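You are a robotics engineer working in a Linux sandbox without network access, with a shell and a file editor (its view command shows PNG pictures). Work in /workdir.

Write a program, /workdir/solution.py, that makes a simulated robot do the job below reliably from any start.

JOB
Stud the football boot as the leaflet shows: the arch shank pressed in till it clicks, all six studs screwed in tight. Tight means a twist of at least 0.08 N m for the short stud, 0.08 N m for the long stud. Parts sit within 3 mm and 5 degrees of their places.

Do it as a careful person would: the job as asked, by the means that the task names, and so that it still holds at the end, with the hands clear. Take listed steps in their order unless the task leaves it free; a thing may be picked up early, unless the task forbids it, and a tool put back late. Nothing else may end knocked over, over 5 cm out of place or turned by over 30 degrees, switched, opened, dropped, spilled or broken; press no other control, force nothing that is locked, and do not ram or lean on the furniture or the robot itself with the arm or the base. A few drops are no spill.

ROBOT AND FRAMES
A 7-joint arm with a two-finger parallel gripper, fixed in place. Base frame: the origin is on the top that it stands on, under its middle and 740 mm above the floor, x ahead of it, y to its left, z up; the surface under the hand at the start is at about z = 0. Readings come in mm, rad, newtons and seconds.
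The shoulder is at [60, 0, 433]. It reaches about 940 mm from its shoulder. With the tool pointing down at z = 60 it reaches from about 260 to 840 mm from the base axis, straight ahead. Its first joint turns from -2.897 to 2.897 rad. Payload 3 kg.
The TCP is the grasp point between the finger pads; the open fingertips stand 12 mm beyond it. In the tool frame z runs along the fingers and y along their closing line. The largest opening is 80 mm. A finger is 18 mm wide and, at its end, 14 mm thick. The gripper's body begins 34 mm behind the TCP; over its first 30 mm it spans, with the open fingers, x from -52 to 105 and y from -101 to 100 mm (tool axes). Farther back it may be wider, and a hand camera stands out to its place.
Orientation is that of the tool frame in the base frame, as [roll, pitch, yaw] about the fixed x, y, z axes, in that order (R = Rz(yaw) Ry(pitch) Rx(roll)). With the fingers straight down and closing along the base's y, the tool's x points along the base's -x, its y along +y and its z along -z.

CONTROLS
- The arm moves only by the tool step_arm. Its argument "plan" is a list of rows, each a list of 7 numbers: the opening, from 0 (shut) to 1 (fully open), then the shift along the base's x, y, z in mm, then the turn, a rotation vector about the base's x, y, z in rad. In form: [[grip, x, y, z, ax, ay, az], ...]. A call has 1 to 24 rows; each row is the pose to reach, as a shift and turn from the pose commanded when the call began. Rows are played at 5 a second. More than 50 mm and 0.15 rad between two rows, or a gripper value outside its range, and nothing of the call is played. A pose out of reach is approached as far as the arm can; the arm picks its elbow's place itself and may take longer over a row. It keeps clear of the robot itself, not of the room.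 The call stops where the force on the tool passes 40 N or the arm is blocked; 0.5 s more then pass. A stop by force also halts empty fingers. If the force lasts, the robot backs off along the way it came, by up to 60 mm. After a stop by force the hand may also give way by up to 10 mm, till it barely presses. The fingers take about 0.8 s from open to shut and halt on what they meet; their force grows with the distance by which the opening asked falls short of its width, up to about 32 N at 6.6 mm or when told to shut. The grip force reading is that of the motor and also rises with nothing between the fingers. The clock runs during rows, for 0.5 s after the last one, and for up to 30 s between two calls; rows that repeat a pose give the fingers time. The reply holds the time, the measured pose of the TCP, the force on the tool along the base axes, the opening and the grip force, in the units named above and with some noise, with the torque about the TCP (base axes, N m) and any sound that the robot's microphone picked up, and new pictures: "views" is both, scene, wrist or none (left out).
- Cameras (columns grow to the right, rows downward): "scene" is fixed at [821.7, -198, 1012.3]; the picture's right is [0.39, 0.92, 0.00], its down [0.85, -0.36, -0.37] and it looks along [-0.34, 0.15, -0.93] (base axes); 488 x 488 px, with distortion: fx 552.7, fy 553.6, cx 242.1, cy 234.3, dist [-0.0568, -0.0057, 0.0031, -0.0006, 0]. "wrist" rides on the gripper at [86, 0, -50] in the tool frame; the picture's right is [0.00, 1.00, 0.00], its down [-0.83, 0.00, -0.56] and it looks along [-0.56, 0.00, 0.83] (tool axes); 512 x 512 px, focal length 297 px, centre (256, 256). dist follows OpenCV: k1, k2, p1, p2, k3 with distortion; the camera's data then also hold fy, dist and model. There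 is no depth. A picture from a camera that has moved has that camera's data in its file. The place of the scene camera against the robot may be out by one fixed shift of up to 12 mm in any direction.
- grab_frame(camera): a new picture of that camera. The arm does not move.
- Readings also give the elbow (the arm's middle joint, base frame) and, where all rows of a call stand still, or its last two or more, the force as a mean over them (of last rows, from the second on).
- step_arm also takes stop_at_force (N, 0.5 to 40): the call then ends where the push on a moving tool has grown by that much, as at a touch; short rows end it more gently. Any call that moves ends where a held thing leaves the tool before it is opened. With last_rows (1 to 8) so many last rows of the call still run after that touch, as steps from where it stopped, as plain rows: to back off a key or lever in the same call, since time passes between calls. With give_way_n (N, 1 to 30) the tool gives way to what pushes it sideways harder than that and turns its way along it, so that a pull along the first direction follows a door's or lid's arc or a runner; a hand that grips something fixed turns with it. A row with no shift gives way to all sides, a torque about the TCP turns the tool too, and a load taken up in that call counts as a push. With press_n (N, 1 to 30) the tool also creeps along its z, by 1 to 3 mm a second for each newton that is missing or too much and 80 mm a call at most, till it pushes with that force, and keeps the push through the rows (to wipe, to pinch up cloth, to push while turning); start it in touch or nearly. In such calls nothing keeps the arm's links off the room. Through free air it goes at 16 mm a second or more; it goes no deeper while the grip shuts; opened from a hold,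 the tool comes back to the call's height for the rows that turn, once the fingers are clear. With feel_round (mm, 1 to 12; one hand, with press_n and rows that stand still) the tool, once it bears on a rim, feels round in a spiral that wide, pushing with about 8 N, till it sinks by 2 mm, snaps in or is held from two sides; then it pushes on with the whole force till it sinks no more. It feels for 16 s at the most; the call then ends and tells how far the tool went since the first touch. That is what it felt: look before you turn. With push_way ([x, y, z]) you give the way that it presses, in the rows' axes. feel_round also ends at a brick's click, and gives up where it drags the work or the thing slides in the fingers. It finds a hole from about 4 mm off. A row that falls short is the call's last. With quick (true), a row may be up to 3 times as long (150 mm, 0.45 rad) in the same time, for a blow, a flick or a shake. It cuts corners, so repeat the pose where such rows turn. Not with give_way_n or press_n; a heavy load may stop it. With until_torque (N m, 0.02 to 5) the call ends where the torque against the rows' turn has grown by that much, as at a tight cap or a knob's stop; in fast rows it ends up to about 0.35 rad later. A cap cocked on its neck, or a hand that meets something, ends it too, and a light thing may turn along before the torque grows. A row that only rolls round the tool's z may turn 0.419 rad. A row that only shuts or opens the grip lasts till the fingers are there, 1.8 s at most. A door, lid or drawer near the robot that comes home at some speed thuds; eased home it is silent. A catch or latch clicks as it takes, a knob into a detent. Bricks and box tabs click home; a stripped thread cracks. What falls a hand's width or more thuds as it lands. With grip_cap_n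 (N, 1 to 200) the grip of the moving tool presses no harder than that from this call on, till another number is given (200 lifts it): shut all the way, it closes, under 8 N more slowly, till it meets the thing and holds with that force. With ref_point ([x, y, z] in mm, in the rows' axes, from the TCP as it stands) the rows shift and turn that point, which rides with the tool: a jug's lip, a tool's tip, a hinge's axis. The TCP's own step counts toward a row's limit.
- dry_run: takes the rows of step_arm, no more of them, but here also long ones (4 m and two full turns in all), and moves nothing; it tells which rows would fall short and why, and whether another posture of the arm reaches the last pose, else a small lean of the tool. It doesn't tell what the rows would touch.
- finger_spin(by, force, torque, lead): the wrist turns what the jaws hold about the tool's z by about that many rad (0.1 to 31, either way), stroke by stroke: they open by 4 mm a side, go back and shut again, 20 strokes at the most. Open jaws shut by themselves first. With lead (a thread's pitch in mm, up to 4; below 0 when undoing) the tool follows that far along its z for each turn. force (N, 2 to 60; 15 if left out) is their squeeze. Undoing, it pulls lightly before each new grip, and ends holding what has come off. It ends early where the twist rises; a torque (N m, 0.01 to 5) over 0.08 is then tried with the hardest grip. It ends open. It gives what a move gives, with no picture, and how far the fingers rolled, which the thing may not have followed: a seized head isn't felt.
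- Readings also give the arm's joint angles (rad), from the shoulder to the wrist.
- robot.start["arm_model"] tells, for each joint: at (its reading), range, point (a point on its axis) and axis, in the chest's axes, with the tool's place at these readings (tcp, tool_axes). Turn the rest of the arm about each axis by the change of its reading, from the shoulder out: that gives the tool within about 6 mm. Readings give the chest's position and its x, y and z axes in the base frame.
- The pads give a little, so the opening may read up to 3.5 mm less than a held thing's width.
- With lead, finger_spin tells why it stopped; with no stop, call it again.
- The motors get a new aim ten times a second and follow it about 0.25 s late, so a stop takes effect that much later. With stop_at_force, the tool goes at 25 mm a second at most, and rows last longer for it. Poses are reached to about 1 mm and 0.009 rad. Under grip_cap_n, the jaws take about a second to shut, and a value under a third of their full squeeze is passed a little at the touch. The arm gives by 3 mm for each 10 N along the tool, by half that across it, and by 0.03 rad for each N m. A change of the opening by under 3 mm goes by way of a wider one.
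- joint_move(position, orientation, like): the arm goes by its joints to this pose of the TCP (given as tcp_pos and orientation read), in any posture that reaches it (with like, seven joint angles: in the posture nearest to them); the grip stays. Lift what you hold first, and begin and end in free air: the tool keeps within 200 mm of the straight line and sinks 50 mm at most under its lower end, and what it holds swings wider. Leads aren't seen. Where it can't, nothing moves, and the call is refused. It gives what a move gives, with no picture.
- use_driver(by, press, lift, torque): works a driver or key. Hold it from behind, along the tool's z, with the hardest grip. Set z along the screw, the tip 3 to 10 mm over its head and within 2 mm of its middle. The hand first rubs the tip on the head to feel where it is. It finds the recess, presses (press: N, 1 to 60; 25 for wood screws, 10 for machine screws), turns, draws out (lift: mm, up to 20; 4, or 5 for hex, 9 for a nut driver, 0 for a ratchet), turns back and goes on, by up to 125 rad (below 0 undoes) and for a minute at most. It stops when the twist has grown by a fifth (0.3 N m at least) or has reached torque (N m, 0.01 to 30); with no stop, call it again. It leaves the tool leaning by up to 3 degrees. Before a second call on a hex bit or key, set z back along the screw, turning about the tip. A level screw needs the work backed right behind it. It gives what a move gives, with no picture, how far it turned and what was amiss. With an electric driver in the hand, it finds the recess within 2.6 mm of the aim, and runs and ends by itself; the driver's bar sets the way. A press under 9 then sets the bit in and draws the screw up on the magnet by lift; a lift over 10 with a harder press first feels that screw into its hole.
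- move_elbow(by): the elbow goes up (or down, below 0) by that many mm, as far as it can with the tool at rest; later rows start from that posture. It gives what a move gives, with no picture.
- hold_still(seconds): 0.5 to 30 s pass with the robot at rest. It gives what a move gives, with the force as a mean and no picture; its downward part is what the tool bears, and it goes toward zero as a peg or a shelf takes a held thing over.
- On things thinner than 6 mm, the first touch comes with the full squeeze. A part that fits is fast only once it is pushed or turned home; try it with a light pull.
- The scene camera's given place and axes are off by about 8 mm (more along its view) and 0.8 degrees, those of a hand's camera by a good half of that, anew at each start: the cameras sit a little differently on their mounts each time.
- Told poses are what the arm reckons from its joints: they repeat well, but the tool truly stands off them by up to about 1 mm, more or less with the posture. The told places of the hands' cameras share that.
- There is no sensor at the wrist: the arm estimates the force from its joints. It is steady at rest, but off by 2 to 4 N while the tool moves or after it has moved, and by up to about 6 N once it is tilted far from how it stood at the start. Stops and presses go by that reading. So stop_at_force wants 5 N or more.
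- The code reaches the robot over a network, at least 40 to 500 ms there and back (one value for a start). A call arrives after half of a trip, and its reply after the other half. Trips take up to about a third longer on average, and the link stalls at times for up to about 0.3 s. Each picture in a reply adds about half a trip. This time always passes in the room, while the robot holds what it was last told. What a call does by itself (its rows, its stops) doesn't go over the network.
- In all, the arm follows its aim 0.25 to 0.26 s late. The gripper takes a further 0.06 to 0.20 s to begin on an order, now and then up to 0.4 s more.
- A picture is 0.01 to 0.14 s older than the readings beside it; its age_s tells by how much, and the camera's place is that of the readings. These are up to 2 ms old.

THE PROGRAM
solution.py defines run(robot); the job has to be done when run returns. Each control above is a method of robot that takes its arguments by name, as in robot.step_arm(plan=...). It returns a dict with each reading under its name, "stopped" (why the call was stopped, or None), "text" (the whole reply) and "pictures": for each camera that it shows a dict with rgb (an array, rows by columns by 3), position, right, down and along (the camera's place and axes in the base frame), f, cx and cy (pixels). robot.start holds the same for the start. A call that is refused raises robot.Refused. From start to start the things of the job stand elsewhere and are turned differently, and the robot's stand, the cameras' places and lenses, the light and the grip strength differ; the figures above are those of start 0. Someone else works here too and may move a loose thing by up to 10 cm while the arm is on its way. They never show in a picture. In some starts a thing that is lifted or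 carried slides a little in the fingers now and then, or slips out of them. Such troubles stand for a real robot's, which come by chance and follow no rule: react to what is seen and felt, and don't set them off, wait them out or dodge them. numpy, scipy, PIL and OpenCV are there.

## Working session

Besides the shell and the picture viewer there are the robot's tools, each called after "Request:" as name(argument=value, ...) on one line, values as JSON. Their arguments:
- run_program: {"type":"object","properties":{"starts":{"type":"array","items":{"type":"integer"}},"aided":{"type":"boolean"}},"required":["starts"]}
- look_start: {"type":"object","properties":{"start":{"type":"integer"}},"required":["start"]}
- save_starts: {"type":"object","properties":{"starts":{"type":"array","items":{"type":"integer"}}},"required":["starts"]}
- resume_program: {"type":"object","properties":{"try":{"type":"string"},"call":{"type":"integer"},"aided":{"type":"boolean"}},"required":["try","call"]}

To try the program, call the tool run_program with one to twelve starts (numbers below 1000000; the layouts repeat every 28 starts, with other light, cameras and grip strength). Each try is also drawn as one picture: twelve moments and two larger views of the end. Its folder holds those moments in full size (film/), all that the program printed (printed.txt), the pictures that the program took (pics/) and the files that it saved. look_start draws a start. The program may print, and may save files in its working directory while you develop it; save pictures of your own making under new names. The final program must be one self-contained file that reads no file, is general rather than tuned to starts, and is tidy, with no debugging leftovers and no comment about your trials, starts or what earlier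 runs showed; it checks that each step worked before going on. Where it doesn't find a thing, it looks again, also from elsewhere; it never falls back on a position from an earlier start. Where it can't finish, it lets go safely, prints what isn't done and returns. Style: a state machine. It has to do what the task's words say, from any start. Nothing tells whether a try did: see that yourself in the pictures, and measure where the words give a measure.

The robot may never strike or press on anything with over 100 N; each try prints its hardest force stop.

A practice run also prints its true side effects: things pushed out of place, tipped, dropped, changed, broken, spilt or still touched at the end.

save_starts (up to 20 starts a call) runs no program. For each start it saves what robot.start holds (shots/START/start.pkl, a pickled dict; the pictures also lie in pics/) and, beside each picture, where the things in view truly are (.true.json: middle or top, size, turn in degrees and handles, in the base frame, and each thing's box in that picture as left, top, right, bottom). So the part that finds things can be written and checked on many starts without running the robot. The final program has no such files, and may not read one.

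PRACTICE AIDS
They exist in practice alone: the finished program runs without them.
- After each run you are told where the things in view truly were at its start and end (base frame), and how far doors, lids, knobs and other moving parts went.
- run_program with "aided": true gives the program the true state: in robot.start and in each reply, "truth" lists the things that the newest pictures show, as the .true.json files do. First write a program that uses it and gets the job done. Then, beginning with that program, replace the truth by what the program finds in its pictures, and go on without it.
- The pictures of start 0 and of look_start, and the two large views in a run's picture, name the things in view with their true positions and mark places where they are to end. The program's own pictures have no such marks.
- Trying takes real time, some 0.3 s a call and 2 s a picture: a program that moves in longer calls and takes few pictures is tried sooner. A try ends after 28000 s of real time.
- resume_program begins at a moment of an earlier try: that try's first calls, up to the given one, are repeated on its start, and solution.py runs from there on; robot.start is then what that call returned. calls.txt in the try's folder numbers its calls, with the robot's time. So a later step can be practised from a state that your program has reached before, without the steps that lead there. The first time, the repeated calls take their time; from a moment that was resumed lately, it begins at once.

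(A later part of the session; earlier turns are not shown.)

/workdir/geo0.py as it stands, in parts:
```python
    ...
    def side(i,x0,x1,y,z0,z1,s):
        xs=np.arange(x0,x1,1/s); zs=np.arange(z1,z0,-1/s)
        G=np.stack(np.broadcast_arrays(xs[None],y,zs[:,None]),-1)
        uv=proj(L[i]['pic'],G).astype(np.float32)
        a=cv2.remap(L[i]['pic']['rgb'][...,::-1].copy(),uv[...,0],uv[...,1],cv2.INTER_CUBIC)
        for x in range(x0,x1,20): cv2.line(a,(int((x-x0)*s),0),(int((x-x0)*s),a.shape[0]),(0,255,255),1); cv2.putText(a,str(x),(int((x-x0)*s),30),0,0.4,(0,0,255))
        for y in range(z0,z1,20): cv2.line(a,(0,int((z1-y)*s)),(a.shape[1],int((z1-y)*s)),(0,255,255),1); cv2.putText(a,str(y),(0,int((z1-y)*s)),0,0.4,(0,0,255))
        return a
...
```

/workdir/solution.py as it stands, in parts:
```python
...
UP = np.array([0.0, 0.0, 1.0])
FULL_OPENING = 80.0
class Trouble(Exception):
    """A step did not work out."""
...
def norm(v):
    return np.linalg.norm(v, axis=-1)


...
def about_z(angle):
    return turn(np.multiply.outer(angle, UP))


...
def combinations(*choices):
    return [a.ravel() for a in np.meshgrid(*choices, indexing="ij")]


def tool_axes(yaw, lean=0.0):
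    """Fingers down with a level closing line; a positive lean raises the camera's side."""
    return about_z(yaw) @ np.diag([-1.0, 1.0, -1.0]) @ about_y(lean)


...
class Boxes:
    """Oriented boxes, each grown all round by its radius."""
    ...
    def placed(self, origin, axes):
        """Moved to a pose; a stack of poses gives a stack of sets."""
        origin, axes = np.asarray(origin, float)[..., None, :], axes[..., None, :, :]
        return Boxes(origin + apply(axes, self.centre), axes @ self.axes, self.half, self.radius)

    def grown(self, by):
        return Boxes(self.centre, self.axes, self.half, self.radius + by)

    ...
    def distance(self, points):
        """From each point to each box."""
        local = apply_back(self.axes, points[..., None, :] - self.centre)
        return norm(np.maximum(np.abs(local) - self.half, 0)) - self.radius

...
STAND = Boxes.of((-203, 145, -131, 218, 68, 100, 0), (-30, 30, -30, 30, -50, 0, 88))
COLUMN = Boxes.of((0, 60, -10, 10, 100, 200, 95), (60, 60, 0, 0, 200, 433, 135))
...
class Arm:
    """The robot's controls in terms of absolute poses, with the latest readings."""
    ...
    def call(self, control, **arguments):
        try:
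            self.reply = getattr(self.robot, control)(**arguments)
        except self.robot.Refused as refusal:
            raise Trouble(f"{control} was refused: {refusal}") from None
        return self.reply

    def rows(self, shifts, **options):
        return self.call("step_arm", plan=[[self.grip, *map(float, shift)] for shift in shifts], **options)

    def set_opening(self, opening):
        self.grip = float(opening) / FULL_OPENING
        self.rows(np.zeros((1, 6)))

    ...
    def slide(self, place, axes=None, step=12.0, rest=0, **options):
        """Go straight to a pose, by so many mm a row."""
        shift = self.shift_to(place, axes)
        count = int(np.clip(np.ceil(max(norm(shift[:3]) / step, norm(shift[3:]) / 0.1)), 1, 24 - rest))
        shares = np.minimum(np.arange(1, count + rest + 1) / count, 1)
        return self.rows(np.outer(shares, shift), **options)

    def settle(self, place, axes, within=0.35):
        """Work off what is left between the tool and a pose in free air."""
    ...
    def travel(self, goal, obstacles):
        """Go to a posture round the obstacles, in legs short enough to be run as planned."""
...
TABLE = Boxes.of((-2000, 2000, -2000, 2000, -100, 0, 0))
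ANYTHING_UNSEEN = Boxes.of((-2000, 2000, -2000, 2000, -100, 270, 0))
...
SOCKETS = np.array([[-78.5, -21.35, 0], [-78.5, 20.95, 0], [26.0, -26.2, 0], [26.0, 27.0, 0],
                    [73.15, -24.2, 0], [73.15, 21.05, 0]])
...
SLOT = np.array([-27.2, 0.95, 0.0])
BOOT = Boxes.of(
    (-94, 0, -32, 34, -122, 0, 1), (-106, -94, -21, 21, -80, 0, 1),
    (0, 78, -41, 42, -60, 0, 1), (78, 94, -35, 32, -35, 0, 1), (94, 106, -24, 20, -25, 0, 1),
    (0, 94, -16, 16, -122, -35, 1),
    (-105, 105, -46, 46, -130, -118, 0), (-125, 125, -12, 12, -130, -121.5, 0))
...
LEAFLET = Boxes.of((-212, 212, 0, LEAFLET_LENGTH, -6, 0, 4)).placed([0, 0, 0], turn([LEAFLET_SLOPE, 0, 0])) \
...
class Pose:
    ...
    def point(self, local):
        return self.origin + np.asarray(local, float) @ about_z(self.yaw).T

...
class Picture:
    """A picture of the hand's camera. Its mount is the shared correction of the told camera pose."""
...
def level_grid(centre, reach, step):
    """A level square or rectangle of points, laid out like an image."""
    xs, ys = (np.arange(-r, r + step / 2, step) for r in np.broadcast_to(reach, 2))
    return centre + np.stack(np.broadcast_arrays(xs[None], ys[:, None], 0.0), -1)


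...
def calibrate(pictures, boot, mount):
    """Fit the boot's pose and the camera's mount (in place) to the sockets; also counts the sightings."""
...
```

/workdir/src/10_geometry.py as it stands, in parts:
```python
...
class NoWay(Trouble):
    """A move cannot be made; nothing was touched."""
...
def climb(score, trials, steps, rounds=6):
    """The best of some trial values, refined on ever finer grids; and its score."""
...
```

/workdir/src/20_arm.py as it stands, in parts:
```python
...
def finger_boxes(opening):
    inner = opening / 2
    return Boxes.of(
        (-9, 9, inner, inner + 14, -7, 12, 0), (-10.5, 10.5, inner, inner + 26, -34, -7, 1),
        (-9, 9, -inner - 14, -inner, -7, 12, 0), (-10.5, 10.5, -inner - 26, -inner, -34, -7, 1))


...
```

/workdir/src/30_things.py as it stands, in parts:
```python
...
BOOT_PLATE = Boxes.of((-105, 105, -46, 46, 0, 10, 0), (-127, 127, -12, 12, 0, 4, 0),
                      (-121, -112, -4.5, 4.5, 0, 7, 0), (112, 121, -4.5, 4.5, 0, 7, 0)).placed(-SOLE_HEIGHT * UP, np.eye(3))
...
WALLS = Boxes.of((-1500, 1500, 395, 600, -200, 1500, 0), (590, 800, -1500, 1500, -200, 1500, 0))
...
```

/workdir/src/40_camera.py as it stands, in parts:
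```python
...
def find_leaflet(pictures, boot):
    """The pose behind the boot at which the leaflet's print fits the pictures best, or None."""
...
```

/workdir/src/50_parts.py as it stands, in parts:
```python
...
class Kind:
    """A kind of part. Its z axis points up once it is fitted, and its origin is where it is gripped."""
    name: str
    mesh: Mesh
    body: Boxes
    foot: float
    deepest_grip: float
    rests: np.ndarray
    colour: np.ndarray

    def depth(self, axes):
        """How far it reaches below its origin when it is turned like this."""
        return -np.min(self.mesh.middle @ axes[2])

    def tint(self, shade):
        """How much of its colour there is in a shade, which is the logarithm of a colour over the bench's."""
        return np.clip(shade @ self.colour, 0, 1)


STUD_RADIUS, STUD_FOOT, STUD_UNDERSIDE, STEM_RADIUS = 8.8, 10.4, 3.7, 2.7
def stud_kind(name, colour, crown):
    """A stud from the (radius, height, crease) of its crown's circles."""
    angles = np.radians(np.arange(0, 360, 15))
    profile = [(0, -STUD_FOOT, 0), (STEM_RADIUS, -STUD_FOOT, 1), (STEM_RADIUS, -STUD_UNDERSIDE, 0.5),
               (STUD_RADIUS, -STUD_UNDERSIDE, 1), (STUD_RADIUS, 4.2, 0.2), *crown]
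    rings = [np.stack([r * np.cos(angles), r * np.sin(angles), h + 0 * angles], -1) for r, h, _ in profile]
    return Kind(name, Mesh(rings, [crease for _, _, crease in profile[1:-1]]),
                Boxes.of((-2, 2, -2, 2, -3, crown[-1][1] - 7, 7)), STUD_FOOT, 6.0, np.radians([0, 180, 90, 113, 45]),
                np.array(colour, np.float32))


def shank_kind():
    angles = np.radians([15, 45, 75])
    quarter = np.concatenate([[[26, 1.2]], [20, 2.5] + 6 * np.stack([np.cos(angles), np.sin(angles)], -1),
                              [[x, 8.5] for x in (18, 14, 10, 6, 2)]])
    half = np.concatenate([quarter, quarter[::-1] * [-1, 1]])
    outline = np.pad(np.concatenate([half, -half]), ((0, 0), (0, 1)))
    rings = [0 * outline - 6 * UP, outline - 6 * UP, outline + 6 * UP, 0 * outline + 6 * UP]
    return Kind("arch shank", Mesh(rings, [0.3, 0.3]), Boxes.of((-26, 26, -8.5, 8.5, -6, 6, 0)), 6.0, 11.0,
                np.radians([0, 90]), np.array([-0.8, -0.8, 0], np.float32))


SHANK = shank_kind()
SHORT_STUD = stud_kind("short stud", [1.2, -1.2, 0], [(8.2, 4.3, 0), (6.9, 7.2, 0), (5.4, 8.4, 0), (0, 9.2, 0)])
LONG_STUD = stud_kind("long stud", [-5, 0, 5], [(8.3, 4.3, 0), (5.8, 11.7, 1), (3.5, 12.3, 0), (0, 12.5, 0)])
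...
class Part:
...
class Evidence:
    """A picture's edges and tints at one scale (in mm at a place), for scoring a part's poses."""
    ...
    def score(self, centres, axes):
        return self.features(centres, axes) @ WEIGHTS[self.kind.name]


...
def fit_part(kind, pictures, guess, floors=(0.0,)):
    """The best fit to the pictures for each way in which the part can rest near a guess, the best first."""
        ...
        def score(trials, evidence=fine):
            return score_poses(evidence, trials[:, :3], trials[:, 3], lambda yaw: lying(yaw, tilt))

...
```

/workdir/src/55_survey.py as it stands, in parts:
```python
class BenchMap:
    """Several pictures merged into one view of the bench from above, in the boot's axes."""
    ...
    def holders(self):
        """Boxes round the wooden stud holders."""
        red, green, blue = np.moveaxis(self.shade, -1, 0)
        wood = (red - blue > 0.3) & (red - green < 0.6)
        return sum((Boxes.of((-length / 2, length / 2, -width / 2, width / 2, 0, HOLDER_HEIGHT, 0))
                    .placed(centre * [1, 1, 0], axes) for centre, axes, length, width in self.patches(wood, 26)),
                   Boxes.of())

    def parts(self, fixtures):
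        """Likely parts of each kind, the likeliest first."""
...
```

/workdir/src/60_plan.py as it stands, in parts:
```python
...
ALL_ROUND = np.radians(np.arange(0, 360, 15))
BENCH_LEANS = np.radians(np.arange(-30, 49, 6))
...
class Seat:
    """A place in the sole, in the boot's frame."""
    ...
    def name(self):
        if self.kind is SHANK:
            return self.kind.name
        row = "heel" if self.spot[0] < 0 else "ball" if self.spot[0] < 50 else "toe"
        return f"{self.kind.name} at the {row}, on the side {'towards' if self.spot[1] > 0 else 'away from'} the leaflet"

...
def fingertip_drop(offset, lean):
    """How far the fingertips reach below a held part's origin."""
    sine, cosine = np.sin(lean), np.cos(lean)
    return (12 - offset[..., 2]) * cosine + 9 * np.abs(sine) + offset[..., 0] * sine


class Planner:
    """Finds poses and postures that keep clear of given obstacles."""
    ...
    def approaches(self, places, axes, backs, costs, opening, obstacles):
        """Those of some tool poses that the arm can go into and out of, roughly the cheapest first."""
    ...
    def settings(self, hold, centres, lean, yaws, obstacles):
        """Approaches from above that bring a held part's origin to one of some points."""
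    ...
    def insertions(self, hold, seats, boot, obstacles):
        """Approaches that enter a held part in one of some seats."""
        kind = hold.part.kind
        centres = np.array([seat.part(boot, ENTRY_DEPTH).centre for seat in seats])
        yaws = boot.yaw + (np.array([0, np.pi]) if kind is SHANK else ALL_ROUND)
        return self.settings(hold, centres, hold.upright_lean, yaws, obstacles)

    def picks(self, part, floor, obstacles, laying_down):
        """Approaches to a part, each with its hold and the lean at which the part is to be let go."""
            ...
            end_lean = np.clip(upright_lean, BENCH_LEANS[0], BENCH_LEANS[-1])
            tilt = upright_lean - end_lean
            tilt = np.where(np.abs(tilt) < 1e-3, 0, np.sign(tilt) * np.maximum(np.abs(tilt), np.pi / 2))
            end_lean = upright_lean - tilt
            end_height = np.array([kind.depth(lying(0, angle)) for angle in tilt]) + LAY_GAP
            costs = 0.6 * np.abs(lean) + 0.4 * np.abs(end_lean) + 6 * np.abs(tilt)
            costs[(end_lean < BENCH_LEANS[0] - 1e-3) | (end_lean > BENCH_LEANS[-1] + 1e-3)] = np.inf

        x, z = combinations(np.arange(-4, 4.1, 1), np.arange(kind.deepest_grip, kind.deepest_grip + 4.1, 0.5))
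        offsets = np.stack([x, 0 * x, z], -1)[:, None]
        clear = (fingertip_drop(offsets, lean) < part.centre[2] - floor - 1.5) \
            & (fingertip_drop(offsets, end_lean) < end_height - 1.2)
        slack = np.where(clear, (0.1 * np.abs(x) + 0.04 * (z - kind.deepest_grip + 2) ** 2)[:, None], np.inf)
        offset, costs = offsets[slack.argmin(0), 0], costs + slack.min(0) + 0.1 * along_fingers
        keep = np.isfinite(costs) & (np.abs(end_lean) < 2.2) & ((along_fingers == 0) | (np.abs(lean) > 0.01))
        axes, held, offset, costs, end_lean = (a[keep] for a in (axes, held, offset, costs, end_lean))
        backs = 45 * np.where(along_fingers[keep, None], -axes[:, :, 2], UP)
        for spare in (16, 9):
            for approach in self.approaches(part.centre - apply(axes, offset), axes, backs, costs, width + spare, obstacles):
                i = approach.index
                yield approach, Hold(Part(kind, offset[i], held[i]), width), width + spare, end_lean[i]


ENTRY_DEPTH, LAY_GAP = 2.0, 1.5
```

```bash
cd /workdir && python3 - <<'E'
s=open('/workdir/src/60_plan.py').read()
s=s.replace('''    """How far the fingertips reach below a held part's origin."""
    sine, cosine = np.sin(lean), np.cos(lean)
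    return (12 - offset[..., 2]) * cosine + 9 * np.abs(sine) + offset[..., 0] * sine
''','''    """How far the fingers' ends reach below a held part's origin."""
    sine, cosine = np.sin(lean), np.cos(lean)
    corner = np.maximum(12 * cosine + 9 * np.abs(sine), -7 * cosine + 11.5 * np.abs(sine))
    return corner + offset[..., 0] * sine - offset[..., 2] * cosine
''').replace("np.arange(-4, 4.1, 1)","np.arange(-5, 5.1, 0.5)").replace("end_height - 1.2)","end_height - 0.9)").replace("(np.abs(end_lean) < 2.2)","(np.abs(end_lean) < 1.6)")
open('/workdir/src/60_plan.py','w').write(s)
E
cat > src/70_job.py <<'E'
# --------------------------------------------------------------------------------------------------
# The job
# --------------------------------------------------------------------------------------------------

class State(Enum):
    FIND_BOOT = auto()
    SURVEY = auto()
    CHOOSE = auto()
    INSPECT = auto()
    PICK = auto()
    LAY_DOWN = auto()
    INSERT = auto()
    PRESS = auto()
    SCREW = auto()
    RECOVER = auto()
    FINISH = auto()
    END = auto()


class Job:
    """A state machine: each state's method does its step, checks it and names the next state."""
    MOST_TROUBLES, MOST_SURVEYS = 25, 8
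    TIGHT_TORQUE = 0.13

    def __init__(self, robot):
        self.robot, self.arm = robot, Arm(robot)
        self.planner = Planner(self.arm)
        self.mount = np.zeros(6)
        self.boot = self.leaflet = self.holders = None
        self.seats = [Seat(SHANK, SLOT)] + [Seat(SHORT_STUD, SOCKETS[i]) for i in (3, 5, 2, 4)] \
            + [Seat(LONG_STUD, SOCKETS[i]) for i in (1, 0)]
        self.loose = []
        self.part = self.hold = self.seat = None
        self.troubles = self.surveys = 0

    def run(self):
        state = State.FIND_BOOT
        while state is not State.END:
            try:
                state = getattr(self, state.name.lower())()
            except Trouble as trouble:
                print(f"{state.name}: {trouble}")
                self.troubles += 1
                state = State.RECOVER if state is not State.FINISH else State.END
        for seat in self.seats:
            if not seat.done:
                print(f"Not done: the {seat.name}.")

    # What is where

    def furniture(self):
        boxes = STAND + self.boot.boxes(BOOT + BOOT_PLATE + WALLS)
        return boxes if self.leaflet is None else boxes + self.leaflet.boxes(LEAFLET)

    def obstacles(self, but=None):
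        """Everything that the hand has to keep clear of, but for one loose part or one seat's part."""
        boxes = TABLE + self.furniture() + self.holders
        for part in self.loose:
            if part is not but and (but is not self.part or self.part is None or norm(part.centre - but.centre) > 12):
                boxes = boxes + part.boxes.grown(1.5)
        for seat in self.seats:
            if seat.filled and seat is not but:
                boxes = boxes + seat.part(self.boot, seat.kind.home if seat.done else 0).boxes
        return boxes

    def floors(self, point):
        """The heights of whatever a part near this point could rest on."""
        low = self.holders + self.boot.boxes(BOOT_PLATE)
        under = low.distance(point * [1, 1, 0]) < 10
        return np.unique(np.append((low.centre + low.half)[under, 2].round(), 0))

    def open_seats(self, kind):
        return [seat for seat in self.seats if seat.kind is kind and not seat.filled]

    # Looking

    def snap(self):
        data = self.robot.grab_frame(camera="wrist")["pictures"]["wrist"]
        return Picture(data, self.mount, finger_boxes(self.arm.opening).placed(self.arm.place, self.arm.axes))

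    def reach_any(self, postures, obstacles):
        """Go to the first of some postures to which there is a way; tells whether there was one."""
        for q in islice(postures, 5):
            try:
                self.arm.travel(q, obstacles)
                return True
            except NoWay as e:
                print('noway', e)
                continue
        return False

    def look(self, target, distances, leans, cost, obstacles, blockers=None):
        """A list with the picture from the cheapest viewpoint that can be reached, or an empty one."""
        views = self.planner.views(target, distances, leans, cost, obstacles, blockers)
        return [self.snap()] if self.reach_any(views, obstacles) else []

    def look_closely(self, target, earlier, steepness):
        """A close picture at about this angle from the vertical, from a new side."""
        def cost(looks, distance):
            alike = sum(3 * np.exp(4 * (looks @ picture.axes[:, 2] - 1)) for picture in earlier)
            return distance / 45 + 2.5 * np.abs(np.arccos(-looks[:, 2]) - np.radians(steepness)) + alike

        blockers = (self.furniture() + COLUMN).grown(6)
        away = blockers.distance(target) > 0
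        blockers = Boxes(blockers.centre[away], blockers.axes[away], blockers.half[away], blockers.radius[away])
        return self.look(target, [115, 140, 170, 210, 270], [-22, -10, 4, 18, 32], cost, self.obstacles(), blockers)

    # The states

    def find_boot(self):
        """Find the boot roughly before going anywhere: where it stands tells where the walls are."""
        for attempt in range(9):
            shown = self.robot.grab_frame(camera="scene")["pictures"]["scene"]
            self.boot = find_boot(self.snap()) or find_boot(Picture(shown, np.zeros(6)))
            if self.boot:
                break
            roll = [1.2, -1.2, -1.2, -1.2, 1.2, 1.2, 1.2, 1.2, -1.2][attempt]
            self.arm.slide(self.arm.place + 12 * UP, about_z(roll) @ self.arm.axes, step=25)
        else:
            print("The boot was not found.")
            return State.END
        self.arm.set_opening(FULL_OPENING)
        seen = self.look(self.boot.origin, [300, 350, 420], [10, 22, 34], lambda looks, far: far / 100 + 8 * looks[:, 2],
                         ANYTHING_UNSEEN + self.furniture().grown(30))
        self.boot = find_boot(seen[0]) if seen else None
        if not self.boot:
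            raise Trouble("the boot is not where it seemed to be")
        return State.SURVEY

    def survey(self):
        """Look the whole bench over from above; each survey looks from somewhere else."""
        if self.surveys == self.MOST_SURVEYS:
            return State.FINISH
        self.arm.set_opening(FULL_OPENING)
        shift, slant = 50 * self.arm.random.normal(size=2) * (self.surveys > 0), 0.25 * (self.surveys % 2)
        self.surveys += 1
        pictures = []
        for spot in ((-260, -150), (0, -170), (260, -150), (260, 130), (0, 130), (-260, 130)):
            pictures += self.look(self.boot.point(np.append(spot + shift, 0)) * [1, 1, 0], [420, 470, 540], [8, 20, 34],
                                  lambda looks, far: far / 200 + 3 * np.abs(np.arccos(-looks[:, 2]) - slant),
                                  ANYTHING_UNSEEN + self.furniture())
        if len(pictures) < 3:
            raise Trouble("the bench cannot be looked over")
        first = self.holders is None
        if first:
            self.boot, _ = calibrate(pictures, self.boot, self.mount)
        self.leaflet = find_leaflet(pictures, self.boot) or self.leaflet
        if self.leaflet is None:
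            raise Trouble("the leaflet was not found")
        if first:
            self.measure_boot(pictures)
        bench = BenchMap(pictures, self.boot, self.obstacles_to_view())
        self.holders = bench.holders()
        self.loose = bench.parts(self.furniture() + self.holders)
        return State.CHOOSE

    def obstacles_to_view(self):
        return STAND + COLUMN + self.boot.boxes(BOOT).grown(2) + self.leaflet.boxes(LEAFLET).grown(3)

    def measure_boot(self, pictures):
        """Look at the sockets from all round, which also shows how the camera sits on its mount."""
        close = []
        for steepness in (0.6, 0.6, 0.6, 0.1):
            def cost(looks, far):
                alike = sum(6 * np.exp(4 * (looks @ picture.axes[:, 2] - 1)) for picture in close)
                return far / 60 + 4 * np.abs(np.arccos(-looks[:, 2]) - steepness) + alike
            close += self.look(self.boot.origin, [185, 230], [0, 14, 30], cost, TABLE.grown(25) + self.furniture())
        self.boot, sightings = calibrate(pictures + close, self.boot, self.mount)
        if sightings < 20:
            raise Trouble("the sockets were not seen well enough")

    def choose(self):
        """Take up the first step of the leaflet that is not done."""
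        waiting = [seat for seat in self.seats if not seat.done]
        if not waiting:
            return State.FINISH
        kind = waiting[0].kind
        self.seat = next((seat for seat in waiting if seat.kind is kind and seat.filled), None)
        if self.seat:
            return State.PRESS if kind is SHANK else State.SCREW
        self.part = next((part for part in self.loose if part.kind is kind), None)
        return State.INSPECT if self.part else State.SURVEY

    def inspect(self):
        """Measure how the chosen part lies, with more pictures for as long as that is in doubt."""
        self.arm.set_opening(FULL_OPENING)
        kind, guess, pictures = self.part.kind, self.part.centre, []
        for steepness in (55, 50, 10, 45, 30):
            pictures += self.look_closely(guess, pictures, steepness)
            if len(pictures) < 2:
                continue
            best, second = fit_part(kind, pictures, guess, self.floors(guess))[:2]
            print('fit', kind.name, len(pictures), best.centre, np.degrees(np.arccos(best.axes[2, 2].clip(-1, 1))).round(), round(best.fit), round(second.fit))
            if best.fit < kind.least_fit or len(pictures) > 2 and best.fit - second.fit > 12:
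                break
        self.loose.remove(self.part)
        if len(pictures) < 2 or best.fit < kind.least_fit:
            self.part = None
            return State.CHOOSE
        self.part = best
        self.loose = [best] + [part for part in self.loose if best.boxes.distance(part.centre).min() > 5]
        return State.PICK

    def pick_plans(self):
        """Ways to take the part: first those that lead straight into a seat, then those that set it down better."""
        part, around = self.part, self.obstacles(but=self.part)
        floor = part.centre[2] - part.kind.depth(part.axes)
        for laying_down in (False, True):
            goes_on = {}
            for approach, hold, opening, lean in self.planner.picks(part, floor, around, laying_down):
                key = round(lean, 2), *hold.part.centre
                if key not in goes_on:
                    goes_on[key] = laying_down or not hold.by_the_ends and any(
                        self.planner.insertions(hold, self.open_seats(part.kind), self.boot, around))
                if goes_on[key]:
                    yield approach, hold, opening, lean if laying_down else None

    def pick(self):
        """Go above the part, see that it is still there, grip it and lift it."""
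        part = self.part
        for approach, hold, opening, self.lay_lean in islice(self.pick_plans(), 6):
            self.arm.set_opening(opening)
            if self.reach_any([approach.q], self.obstacles()):
                break
        else:
            self.loose.append(self.loose.pop(0))
            raise Trouble(f"the {part.kind.name} cannot be reached")
        print('pick', np.degrees([hold.upright_lean, np.arcsin(approach.axes[2, 0])]).round(), hold.part.centre, opening, self.lay_lean, approach.q)
        self.arm.settle(approach.place + approach.back, approach.axes)
        again = refit_part(part, self.snap())
        print('again', again.centre - part.centre, round(again.fit))
        if again.fit < part.kind.least_fit / 2 or norm(again.centre - part.centre) > 3.5:
            return State.INSPECT
        place = approach.place + (again.centre - part.centre) / 2
        self.arm.slide(place + approach.back / 4, approach.axes, stop_at_force=12)
        if not self.arm.reply["stopped"]:
            self.arm.slide(place, approach.axes, step=4, rest=2, stop_at_force=12)
        print('at', self.arm.place - place, self.arm.reply["stopped"], self.arm.reply["contact_force"])
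        if norm(self.arm.place - place) < 2.5:
            self.arm.set_opening(0)
        gripped = self.arm.grip == 0 and -4 < self.arm.opening - hold.width < 1.5
        print('width', self.arm.opening)
        if not gripped:
            self.arm.set_opening(opening)
        self.arm.slide(self.arm.place + approach.back + 3 * UP, step=8, rest=1)
        if not gripped:
            raise Trouble(f"the {part.kind.name} was not gripped")
        self.loose.remove(part)
        self.hold, self.part = hold, None
        return State.INSERT if self.lay_lean is None else State.LAY_DOWN

    def check_hold(self):
        """See that the part is still in the fingers, and how it sits there."""
        if self.arm.opening < self.hold.width - 5:
            self.hold = None
            raise Trouble("the part has slipped out of the fingers")
        picture = self.snap()

    def carry(self, approaches):
        """Take the held part to the start of the first of some approaches that can be reached."""
        for approach in islice(approaches, 6):
            if self.reach_any([approach.q], self.obstacles()):
                self.check_hold()
                return approach
        raise NoWay("there is no way to carry the part")

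    def let_go(self):
        self.arm.set_opening(self.hold.width + 8)
        self.arm.slide(self.arm.place + 35 * UP, step=8, rest=1)
        self.hold = None

    def free_spots(self):
        """Roomy places on the bench at an easy reach, the nearest first."""
        spots = self.boot.point(level_grid(np.array([0, -60, 0]), (440, 200), 40).reshape(-1, 3)) * [1, 1, 0]
        room = (self.furniture() + self.holders).distance(spots + 8 * UP).min(1)
        for part in self.loose:
            room = np.minimum(room, 1.5 * norm(part.centre - spots))
        cost = 300 / np.clip(room, 1, 170) + np.abs(norm(spots) - 530) / 100 + norm(spots - self.arm.place) / 600
        return spots[np.argsort(cost)[:5]]

    def lay_down(self):
        """Set the held part down in a roomy place, nearer to upright than it was."""
        kind, lean = self.hold.part.kind, self.lay_lean
        axes = tool_axes(0.0, lean) @ self.hold.part.axes
        centres = self.free_spots() + (kind.depth(axes) + LAY_GAP) * UP
        approach = self.carry(self.planner.settings(self.hold, centres, lean, ALL_ROUND, self.obstacles()))
        self.arm.settle(approach.place + 8 * UP, approach.axes)
        self.arm.slide(approach.place - LAY_GAP * UP, step=1.5, rest=2, stop_at_force=6)
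        print('laid', self.arm.place - approach.place, self.arm.reply["stopped"])
        self.part = Part(kind, centres[approach.index], approach.axes @ self.hold.part.axes)
        self.loose.insert(0, self.part)
        self.let_go()
        return State.INSPECT

    def insert(self):
        """Bring the held part over a seat, lower it in by feel and let go."""
        kind, seats = self.hold.part.kind, self.open_seats(self.hold.part.kind)
        approach = self.carry(self.planner.insertions(self.hold, seats, self.boot, self.obstacles()))
        self.seat = seats[approach.index]
        level = approach.place[2] + ENTRY_DEPTH
        print('insert', self.seat.spot, approach.q)
        self.arm.settle(approach.place + 6 * UP, approach.axes)
        self.arm.slide(approach.place - 6 * UP, step=1, stop_at_force=7)
        print('depth', level - self.arm.place[2], (self.arm.place - approach.place)[:2], self.arm.reply["contact_force"], self.arm.reply["stopped"], "heard" in self.arm.reply["text"])
        if level - self.arm.place[2] < 1.0:
            self.arm.rows(np.zeros((4, 6)), press_n=8, feel_round=4, push_way=[0, 0, -1])
            print('felt', level - self.arm.place[2], (self.arm.place - approach.place)[:2], self.arm.reply["stopped"])
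        if level - self.arm.place[2] < 1.0:
            raise Trouble(f"the {kind.name} does not go in")
        self.seat.clicked = "snap" in self.arm.reply["text"]
        self.seat.filled = True
        self.let_go()
        return State.CHOOSE

    def go_over_seat(self, height, opening, yaws):
        """Bring the upright tool to a height over the seat, coming from above."""
        places = np.tile(self.boot.point(self.seat.spot + height * UP), (len(yaws), 1))
        self.arm.set_opening(opening)
        for approach in islice(self.planner.approaches(places, tool_axes(yaws), 0 * places + 30 * UP, 0 * yaws, opening,
                                                       self.obstacles(but=self.seat)), 6):
            if self.reach_any([approach.q], self.obstacles()):
                self.arm.settle(approach.place + 16 * UP, approach.axes)
                return approach
        raise Trouble("the arm cannot get over the seat")

    def press(self):
        """Press the shank home with the shut fingertips."""
        approach = self.go_over_seat(26, 0, self.boot.yaw + ALL_ROUND[::6])
        self.arm.slide(approach.place - 12 * UP, step=1.5, stop_at_force=20)
        print('press', self.arm.place[2] - self.boot.origin[2], self.arm.reply["contact_force"], "snap" in self.arm.reply["text"], self.seat.clicked)
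        self.seat.done = True
        self.arm.slide(self.arm.place + 40 * UP, rest=1)
        return State.CHOOSE

    def screw(self):
        """Grip the stud from above and turn it in until it is tight."""
        approach = self.go_over_seat(STUD_FOOT - STUD_UNDERSIDE - ENTRY_DEPTH + 13.5, 2 * STUD_RADIUS + 10, ALL_ROUND)
        self.arm.slide(approach.place, approach.axes, step=4, rest=2, stop_at_force=12)
        self.arm.set_opening(0)
        print('regrip', self.arm.place - approach.place, self.arm.opening, self.arm.reply["contact_force"])
        for _ in range(3):
            reply = self.arm.call("finger_spin", by=31, lead=0.8, torque=self.TIGHT_TORQUE)
            print('spin', self.arm.place - approach.place, reply["stopped"], [l for l in reply["text"].split("\n") if "rolled" in l or "strokes" in l or "heard" in l], reply["clock"])
            if "torque asked" in (reply["stopped"] or ""):
                self.seat.done = True
                break
        self.arm.grip = self.arm.opening / FULL_OPENING
        self.arm.slide(self.arm.place + 40 * UP, rest=1)
        if not self.seat.done:
            raise Trouble("the stud does not get tight")
        return State.CHOOSE

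    def recover(self):
        if self.troubles > 3:
            return State.FINISH
        if self.boot is None:
            return State.FIND_BOOT
        if self.holders is None:
            return State.SURVEY
        self.arm.slide(self.arm.place + 30 * UP, stop_at_force=12)
        if self.hold:
            self.lay_lean = np.clip(self.hold.upright_lean, BENCH_LEANS[0], BENCH_LEANS[-1])
            return State.LAY_DOWN
        return State.CHOOSE

    def finish(self):
        self.arm.slide(self.arm.place + 60 * UP, stop_at_force=12)
        return State.END


def run(robot):
    Job(robot).run()
E
python3 - <<'E'
s=open('/workdir/src/50_parts.py').read()
s=s.replace('''    deepest_grip: float
''','''    home: float
    deepest_grip: float
    least_fit: float
''').replace("STUD_FOOT, 6.0, np.radians","STUD_FOOT, 6.5, 6.0, 25.0 if colour[0] < 0 else 60.0, np.radians").replace("6.0, 11.0,\n","6.0, 4.0, 11.0, 250.0,\n")
s=s.rstrip('\n')+'''


def refit_part(part, picture):
    """The part as one more picture shows it, allowing for a small shift."""
    evidence = Evidence(picture, part.kind, part.centre, 0.3)
    shifts = np.arange(-5, 5.1, 0.5)
    centre, fit = climb(lambda centres: evidence.score(centres, part.axes) - 0.5 * norm(centres - part.centre) ** 2,
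                        part.centre + np.stack(combinations(shifts, shifts, [0]), -1), [0.25, 0.25, 0], rounds=2)
    return Part(part.kind, centre, part.axes, fit)


'''
open('/workdir/src/50_parts.py','w').write(s)
E
cat > dev_tail.py <<'E'


import pickle, time, builtins, traceback, sys
_f = open('notes.txt', 'w')
np.set_printoptions(precision=2, suppress=True, linewidth=200)
_J = None
def print(*a): builtins.print('%5.0f' % _J.arm.reply['clock'], *a, file=_f, flush=True)
class Spy:
    def __init__(s, robot): s._r = robot; s.start = robot.start; s.Refused = robot.Refused; s.log = []; s.truth = {}; s.stops = []
    def __getattr__(s, name):
        f = getattr(s._r, name)
        def g(**k):
            try: o = f(**k)
            except s.Refused as e:
                print('REFUSED', name, str(e)[:80], _J.arm.q, np.array(k.get('like', 0))); raise
            fr = sys._getframe(1); names = []
            while fr: names.append(fr.f_code.co_name); fr = fr.f_back
            if o.get('stopped') and ('40 N' in o['stopped'] or 'blocked' in o['stopped']): print('HARDSTOP', names[:6], o['stopped'][:70], np.array(o['tcp_pos']), np.array(o['joint angles']))
            if 'heard' in o.get('text', ''): print('HEARD', names[2:5], [l for l in o['text'].split('\n') if 'heard' in l])
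            if name == 'grab_frame' and k['camera'] == 'wrist':
                tag = next((t for n, t in (('measure_boot', 'calib'), ('survey', 'survey'), ('find_boot', 'find'), ('inspect', 'close'), ('check_hold', 'hold'), ('pick', 'pre')) if n in names), names[2])
                a = _J.arm; P = _J.part; H = _J.hold
                for t in o.get('truth') or []:
                    if 'stud' not in t['name'] and 'shank' not in t['name'] or 'holder' in t['name']: s.truth[t['name']] = t
                s.log.append(dict(name=tag, pic=o['pictures']['wrist'], p=a.place, R=a.axes, q=a.q, w=a.opening, truth=o.get('truth'), clock=a.reply['clock'], n=_J.surveys,
                                  guess=P and (P.kind.name, P.centre, P.axes), hold=H and (H.part.kind.name, H.part.centre, H.part.axes)))
                if tag == 'hold' and o.get('truth') and H:
                    T = [t for t in o['truth'] if t['name'] == H.part.kind.name]
                    if T:
                        t = min(T, key=lambda t: norm(t['centre'] - a.place)); mid = H.part.centre + H.part.axes[:, 2] * {'arch shank': 0, 'short stud': -0.6, 'long stud': 1.0}[t['name']]
                        print('  true hold error', (t['centre'] - a.place) @ a.axes - mid, 'tilt', t['tilt'])
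            return o
        return g
def run(robot):
    global _J
    spy = Spy(robot); _J = Job(spy); t0 = time.time()
    try: _J.run()
    except Exception: print('CRASH', traceback.format_exc())
    print('END done', sum(s.done for s in _J.seats), 'troubles', _J.troubles, 'surveys', _J.surveys, 'real %.0f cpu %.0f' % (time.time() - t0, time.process_time()))
    if _J.boot: pickle.dump(dict(log=spy.log, truth=list(spy.truth.values()), start=robot.start, boot=(_J.boot.origin, _J.boot.yaw), mount=_J.mount), open('log.pkl', 'wb'))
E
cat > build.sh <<'E'
#!/bin/bash
cd /workdir; if [ "$1" = final ]; then cat src/*.py > solution.py; else cat src/*.py dev_tail.py $1 > solution.py; fi; python3 -m py_compile solution.py; wc -l solution.py
E
chmod +x build.sh; ./build.sh; df -h /workdir | tail -1
```

```text
1470 solution.py
/dev/vda        252G  1.9G   80G   3% /
```

Request:
run_program(starts=[13,27], aided=true)

```text
start 13: the program ran to its end; ended at 1017 s after 304 calls; force stops 0; side effects: none; picture: runs/010_start13/film.png
truly, at the start (base frame, mm): arch shank middle [282.0, 277.0, 6.0], turned 83.0 degrees; short stud middle [707.0, 295.0, 10.0], turned -159.0 degrees; short stud middle [423.0, 127.0, 10.0], turned -38.0 degrees; short stud middle [632.0, 296.0, 10.0], turned 15.0 degrees; short stud middle [827.0, 246.0, 10.0], turned -95.0 degrees; long stud middle [346.0, 89.0, 9.0], turned 29.0 degrees; long stud middle [270.0, 11.0, 11.0], turned 80.0 degrees; leaflet middle [494.0, 466.0, 133.0], turned 0.0 degrees; short oak holder middle [190.0, 225.0, 7.0], turned 0.0 degrees; long oak holder middle [710.0, 185.0, 7.0], turned 0.0 degrees
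truly, at the end (base frame, mm): arch shank middle [413.0, 186.0, 130.0], turned 180.0 degrees; short stud middle [513.0, 206.0, 131.0], turned -158.0 degrees; short stud middle [423.0, 127.0, 10.0], turned -38.0 degrees; short stud middle [466.0, 212.0, 131.0], turned 14.0 degrees; short stud middle [466.0, 159.0, 131.0], turned -74.0 degrees; long stud middle [346.0, 89.0, 9.0], turned 29.0 degrees; long stud middle [270.0, 11.0, 11.0], turned 80.0 degrees; leaflet middle [494.0, 466.0, 133.0], turned 0.0 degrees; long oak holder middle [710.0, 185.0, 7.0], turned 0.0 degrees

start 27: the program ran to its end; ended at 749 s after 262 calls; force stops 0; side effects: none; picture: runs/010_start27/film.png
truly, at the start (base frame, mm): arch shank middle [525.0, 125.0, 6.0], turned 43.0 degrees; short stud middle [593.0, 356.0, 10.0], turned 131.0 degrees; short stud middle [538.0, 331.0, 10.0], turned -124.0 degrees; short stud middle [717.0, 311.0, 10.0], turned -161.0 degrees; long stud middle [305.0, 151.0, 11.0], turned 8.0 degrees; long stud middle [221.0, 343.0, 11.0], turned -51.0 degrees; short oak holder middle [240.0, 275.0, 7.0], turned 0.0 degrees
truly, at the end (base frame, mm): arch shank middle [463.0, 236.0, 130.0], turned 180.0 degrees; short stud middle [516.0, 262.0, 132.0], turned -11.0 degrees; short stud middle [412.0, 292.0, 10.0], turned -47.0 degrees; short stud middle [538.0, 331.0, 10.0], turned -124.0 degrees; short stud middle [563.0, 256.0, 131.0], turned -159.0 degrees; long stud middle [305.0, 151.0, 11.0], turned 8.0 degrees; long stud middle [221.0, 343.0, 11.0], turned -51.0 degrees; leaflet middle [363.0, 501.0, 133.0], turned -2.0 degrees; short oak holder middle [240.0, 275.0, 7.0], turned 0.0 degrees; long oak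 holder middle [760.0, 235.0, 7.0], turned 0.0 degrees
```

```bash
cd /workdir && cut -c1-230 runs/010_start13/notes.txt; echo; tail -32 runs/010_start27/notes.txt | cut -c1-230
```

```text
   73 fit arch shank 2 [300.24 283.21   8.5 ] 90.0 25 4
   84 fit arch shank 2 [-15.78 346.78   8.5 ] 90.0 -225 -247
   96 fit arch shank 2 [268.8 532.2   8.5] 90.0 -137 -179
  116 fit arch shank 2 [-54.6  303.75   8.5 ] 90.0 -80 -95
  118 noway there is no free way for the arm
  118 noway there is no free way for the arm
  118 noway there is no free way for the arm
  118 noway there is no free way for the arm
  118 noway there is no free way for the arm
  118 noway there is no free way for the arm
  118 noway there is no free way for the arm
  118 noway there is no free way for the arm
  118 noway there is no free way for the arm
  118 noway there is no free way for the arm
  118 noway there is no free way for the arm
  118 noway there is no free way for the arm
  118 noway there is no free way for the arm
  118 noway there is no free way for the arm
  118 noway there is no free way for the arm
  118 noway there is no free way for the arm
  118 noway there is no free way for the arm
  118 noway there is no free way for the arm
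  118 noway there is no free way for the arm
  118 noway there is no free way for the arm
  118 noway there is no free way for the arm
  118 noway there is no free way for the arm
  118 noway there is no free way for the arm
  118 noway there is no free way for the arm
  118 noway there is no free way for the arm
  118 noway there is no free way for the arm
  118 noway there is no free way for the arm
  118 noway there is no free way for the arm
  118 noway there is no free way for the arm
  118 noway there is no free way for the arm
  118 SURVEY: the bench cannot be looked over
  196 fit arch shank 2 [334.4  282.32   6.  ] 0.0 509 329
  205 fit arch shank 3 [334.27 282.32   6.  ] 0.0 500 326
  214 pick [0. 0.] [ 0.  0. 11.] 33.0 None [ 0.93  0.57  0.01  2.57  0.66 -0.01  1.68]
  219 again [-0.09  0.    0.  ] 423
  223 at [-0.42 -0.22  0.5 ] None [-0.6, 0.3, 0.6]
  224 width 16.3
  233   true hold error [0.48 0.5  0.  ] tilt 0
  233 insert [-27.2    0.95   0.  ] [ 0.48  0.15 -0.    2.72  0.    0.27  0.48]
  235 HEARD ['slide', 'insert', 'run'] ['heard: snap']
  238 depth 3.4355482978657506 [-0.42 -0.04] [0.0, -0.1, -1.4] stopped in row 10: the force on the tool changed by as much as was asked; the commanded pose now lies on the row's line, as far along as the tool got True
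  253 press 21.164451702134244 [-0.2, -0.1, 1.2] False True
  270 fit short stud 2 [424.47 126.22  10.4 ] 0.0 147 136
  281 fit short stud 3 [424.48 126.55  10.4 ] 0.0 133 125
  289 fit short stud 4 [424.47 126.59  10.4 ] 0.0 138 119
  289 PICK: the short stud cannot be reached
  302 fit short stud 2 [633.66 295.57  10.4 ] 0.0 170 103
  314 fit short stud 3 [633.41 295.73  10.4 ] 0.0 146 112
  322 pick [0. 0.] [0. 0. 6.] 33.6 None [ 0.35  0.91  0.12  1.73 -0.19  0.51 -0.45]
  323 again [ 1.34 -0.09  0.  ] 159
  327 at [ 0.12 -0.79  0.3 ] None [-0.7, -1.0, 1.2]
  328 width 16.7
  334   true hold error [-0.74  0.54  0.2 ] tilt 0
  334 insert [26. 27.  0.] [ 0.33  0.27  0.14  2.53 -0.1   0.35 -0.49]
  342 depth -0.7644517021342381 [-0.57  0.81] [0.1, -0.3, 0.6] stopped in row 6: the force on the tool changed by as much as was asked; the commanded pose now lies on the row's line, as far along as the tool got False
  348 felt 1.3355482978657562 [-0.77  0.61] stopped in row 4: it sank and bears again, or is held from two sides; the commanded pose is now the measured one
  360 regrip [-0.97  0.31  0.26] 16.7 [-1.9, 0.3, 1.9]
  422 spin [-1.07  0.31 -2.94] None ['fingers rolled: 18.85', 'strokes: 7'] 421.7
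  482 spin [-0.17 -0.29 -4.64] None ['fingers rolled: 15.708', 'strokes: 6'] 482.0
  513 spin [-0.97 -0.29 -4.84] the twist at the wrist rose to the torque asked for ['fingers rolled: 2.374', 'strokes: 4'] 513.4
  528 fit short stud 2 [709.17 294.67  10.4 ] 0.0 160 98
  537 fit short stud 3 [708.98 294.77  10.4 ] 0.0 137 107
  542 pick [0. 0.] [0. 0. 6.] 33.6 None [ 0.51  1.08 -0.11  1.38  0.15  0.69  1.13]
  543 again [ 0.25 -0.25  0.  ] 174
  547 at [ 0.19 -0.14  0.  ] None [0.9, -1.2, 0.6]
  548 width 17.1
  554   true hold error [ 1.67  0.14 -0.19] tilt 2
  554 insert [73.15 21.05  0.  ] [0.42 0.34 0.   2.39 0.   0.41 1.21]
  562 depth 1.735548297865762 [-0.11 -0.84] [0.1, -3.0, 1.9] stopped in row 8: the force on the tool changed by as much as was asked; the commanded pose now lies on the row's line, as far along as the tool got False
  572 regrip [-0.41 -0.74  0.26] 16.7 [-2.9, -3.0, 3.0]
  632 spin [-1.51 -0.34 -1.14] None ['fingers rolled: 16.93', 'strokes: 6'] 631.5
  691 spin [-1.31  0.26 -3.74] None ['fingers rolled: 15.708', 'strokes: 6'] 691.2
  725 spin [-1.31 -0.14 -4.14] the twist at the wrist rose to the torque asked for ['fingers rolled: 5.009', 'strokes: 4'] 725.3
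  736 fit short stud 2 [829.49 246.05  10.4 ] 0.0 150 106
  740 fit short stud 3 [829.   245.81  10.4 ] 0.0 140 94
  745 pick [12. 12.] [0.  0.  6.5] 33.6 None [ 0.29  1.35  0.03  0.91 -0.06  0.68 -3.06]
  750 again [-0.25 -0.25  0.  ] 142
  754 at [0.33 0.27 0.04] None [-0.6, -1.3, -0.1]
  756 width 16.7
  762   true hold error [-1.02 -1.01 -0.58] tilt 0
  762 insert [ 26.  -26.2   0. ] [ 0.01  0.24  0.25  2.7  -0.45  0.   -2.97]
  770 depth 1.4935077026354975 [0.   0.59] [-0.4, -0.1, 1.2] stopped in row 8: the force on the tool changed by as much as was asked; the commanded pose now lies on the row's line, as far along as the tool got False
  785 regrip [-0.47  0.51 -0.14] 16.7 [-0.3, 2.3, 2.2]
  848 spin [-1.17  0.11 -3.64] None ['fingers rolled: 21.118', 'strokes: 7'] 847.9
  915 spin [-0.97  1.21 -3.84] None ['fingers rolled: 15.882', 'strokes: 7'] 914.6
  936 spin [-0.77  0.61 -4.94] the twist at the wrist rose to the torque asked for ['fingers rolled: 0.314', 'strokes: 2'] 936.4
  955 fit short stud 2 [424.68 127.18  10.4 ] 0.0 161 124
  966 fit short stud 3 [424.64 126.76  10.4 ] 0.0 140 129
  973 fit short stud 4 [424.61 126.67  10.4 ] 0.0 142 122
  973 PICK: the short stud cannot be reached
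  991 fit short stud 2 [424.61 126.76  10.4 ] 0.0 153 127
 1002 fit short stud 3 [424.52 126.67  10.4 ] 0.0 137 127
 1010 fit short stud 4 [424.52 126.67  10.4 ] 0.0 142 119
 1010 PICK: the short stud cannot be reached
 1016 Not done: the short stud at the toe, on the side away from the leaflet.
 1016 Not done: the long stud at the heel, on the side towards the leaflet.
 1016 Not done: the long stud at the heel, on the side away from the leaflet.
 1016 END done 4 troubles 4 surveys 3 real 776 cpu 154

  309   true hold error [0.41 0.   0.3 ] tilt 0
  309 insert [26. 27.  0.] [ 0.52  0.39 -0.    2.3  -0.    0.45 -1.31]
  313 depth 1.0891173076592509 [0.22 0.73] [-0.2, 0.5, 1.5] stopped in row 8: the force on the tool changed by as much as was asked; the commanded pose now lies on the row's line, as far along as the tool got False
  328 regrip [ 0.02  0.33 -0.19] 16.5 [2.6, 0.9, 0.7]
  391 spin [ 0.02  0.43 -3.49] None ['fingers rolled: 19.199', 'strokes: 7'] 390.7
  460 spin [ 0.42  0.53 -5.69] the twist at the wrist rose to the torque asked for ['fingers rolled: 14.137', 'strokes: 7'] 459.7
  477 fit short stud 2 [716.33 311.24  10.4 ] 0.0 165 102
  481 fit short stud 3 [716.33 311.19  10.4 ] 0.0 160 96
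  486 pick [0. 0.] [0. 0. 6.] 33.6 None [ 0.44  1.11 -0.    1.3   0.    0.73 -2.7 ]
  492 again [-0.5  -0.09  0.  ] 154
  496 at [0.52 0.26 0.  ] None [0.5, 0.2, 2.0]
  497 width 16.5
  506   true hold error [0.29 0.2  0.3 ] tilt 1
  506 insert [73.15 21.05  0.  ] [ 0.47  0.47 -0.    2.16  0.    0.51 -2.67]
  513 depth 1.1891173076592452 [-0.13  0.37] [1.1, 2.5, 0.4] stopped in row 7: the force on the tool changed by as much as was asked; the commanded pose now lies on the row's line, as far along as the tool got False
  527 regrip [-0.23  0.37  0.61] 16.5 [1.5, 2.2, 1.5]
  591 spin [-0.03  0.17 -2.59] None ['fingers rolled: 20.769', 'strokes: 7'] 591.1
  652 spin [-0.03  0.87 -4.79] None ['fingers rolled: 15.708', 'strokes: 6'] 651.5
  674 spin [ 0.07  0.67 -5.59] the twist at the wrist rose to the torque asked for ['fingers rolled: 0.733', 'strokes: 2'] 674.2
  691 fit short stud 2 [537.86 330.96  10.4 ] 0.0 131 127
  702 fit short stud 3 [537.82 331.4    9.23] 45.0 125 117
  710 fit short stud 4 [537.98 331.14  10.4 ] 0.0 121 116
  722 fit short stud 5 [537.98 331.36  10.4 ] 0.0 126 116
  722 PICK: the short stud cannot be reached
  735 fit short stud 2 [412.06 291.31  10.4 ] 0.0 133 112
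  743 fit short stud 3 [411.9  291.81  10.4 ] 0.0 114 98
  743 PICK: the short stud cannot be reached
  749 Not done: the short stud at the ball, on the side away from the leaflet.
  749 Not done: the short stud at the toe, on the side away from the leaflet.
  749 Not done: the long stud at the heel, on the side towards the leaflet.
  749 Not done: the long stud at the heel, on the side away from the leaflet.
  749 END done 3 troubles 4 surveys 1 real 511 cpu 77
```

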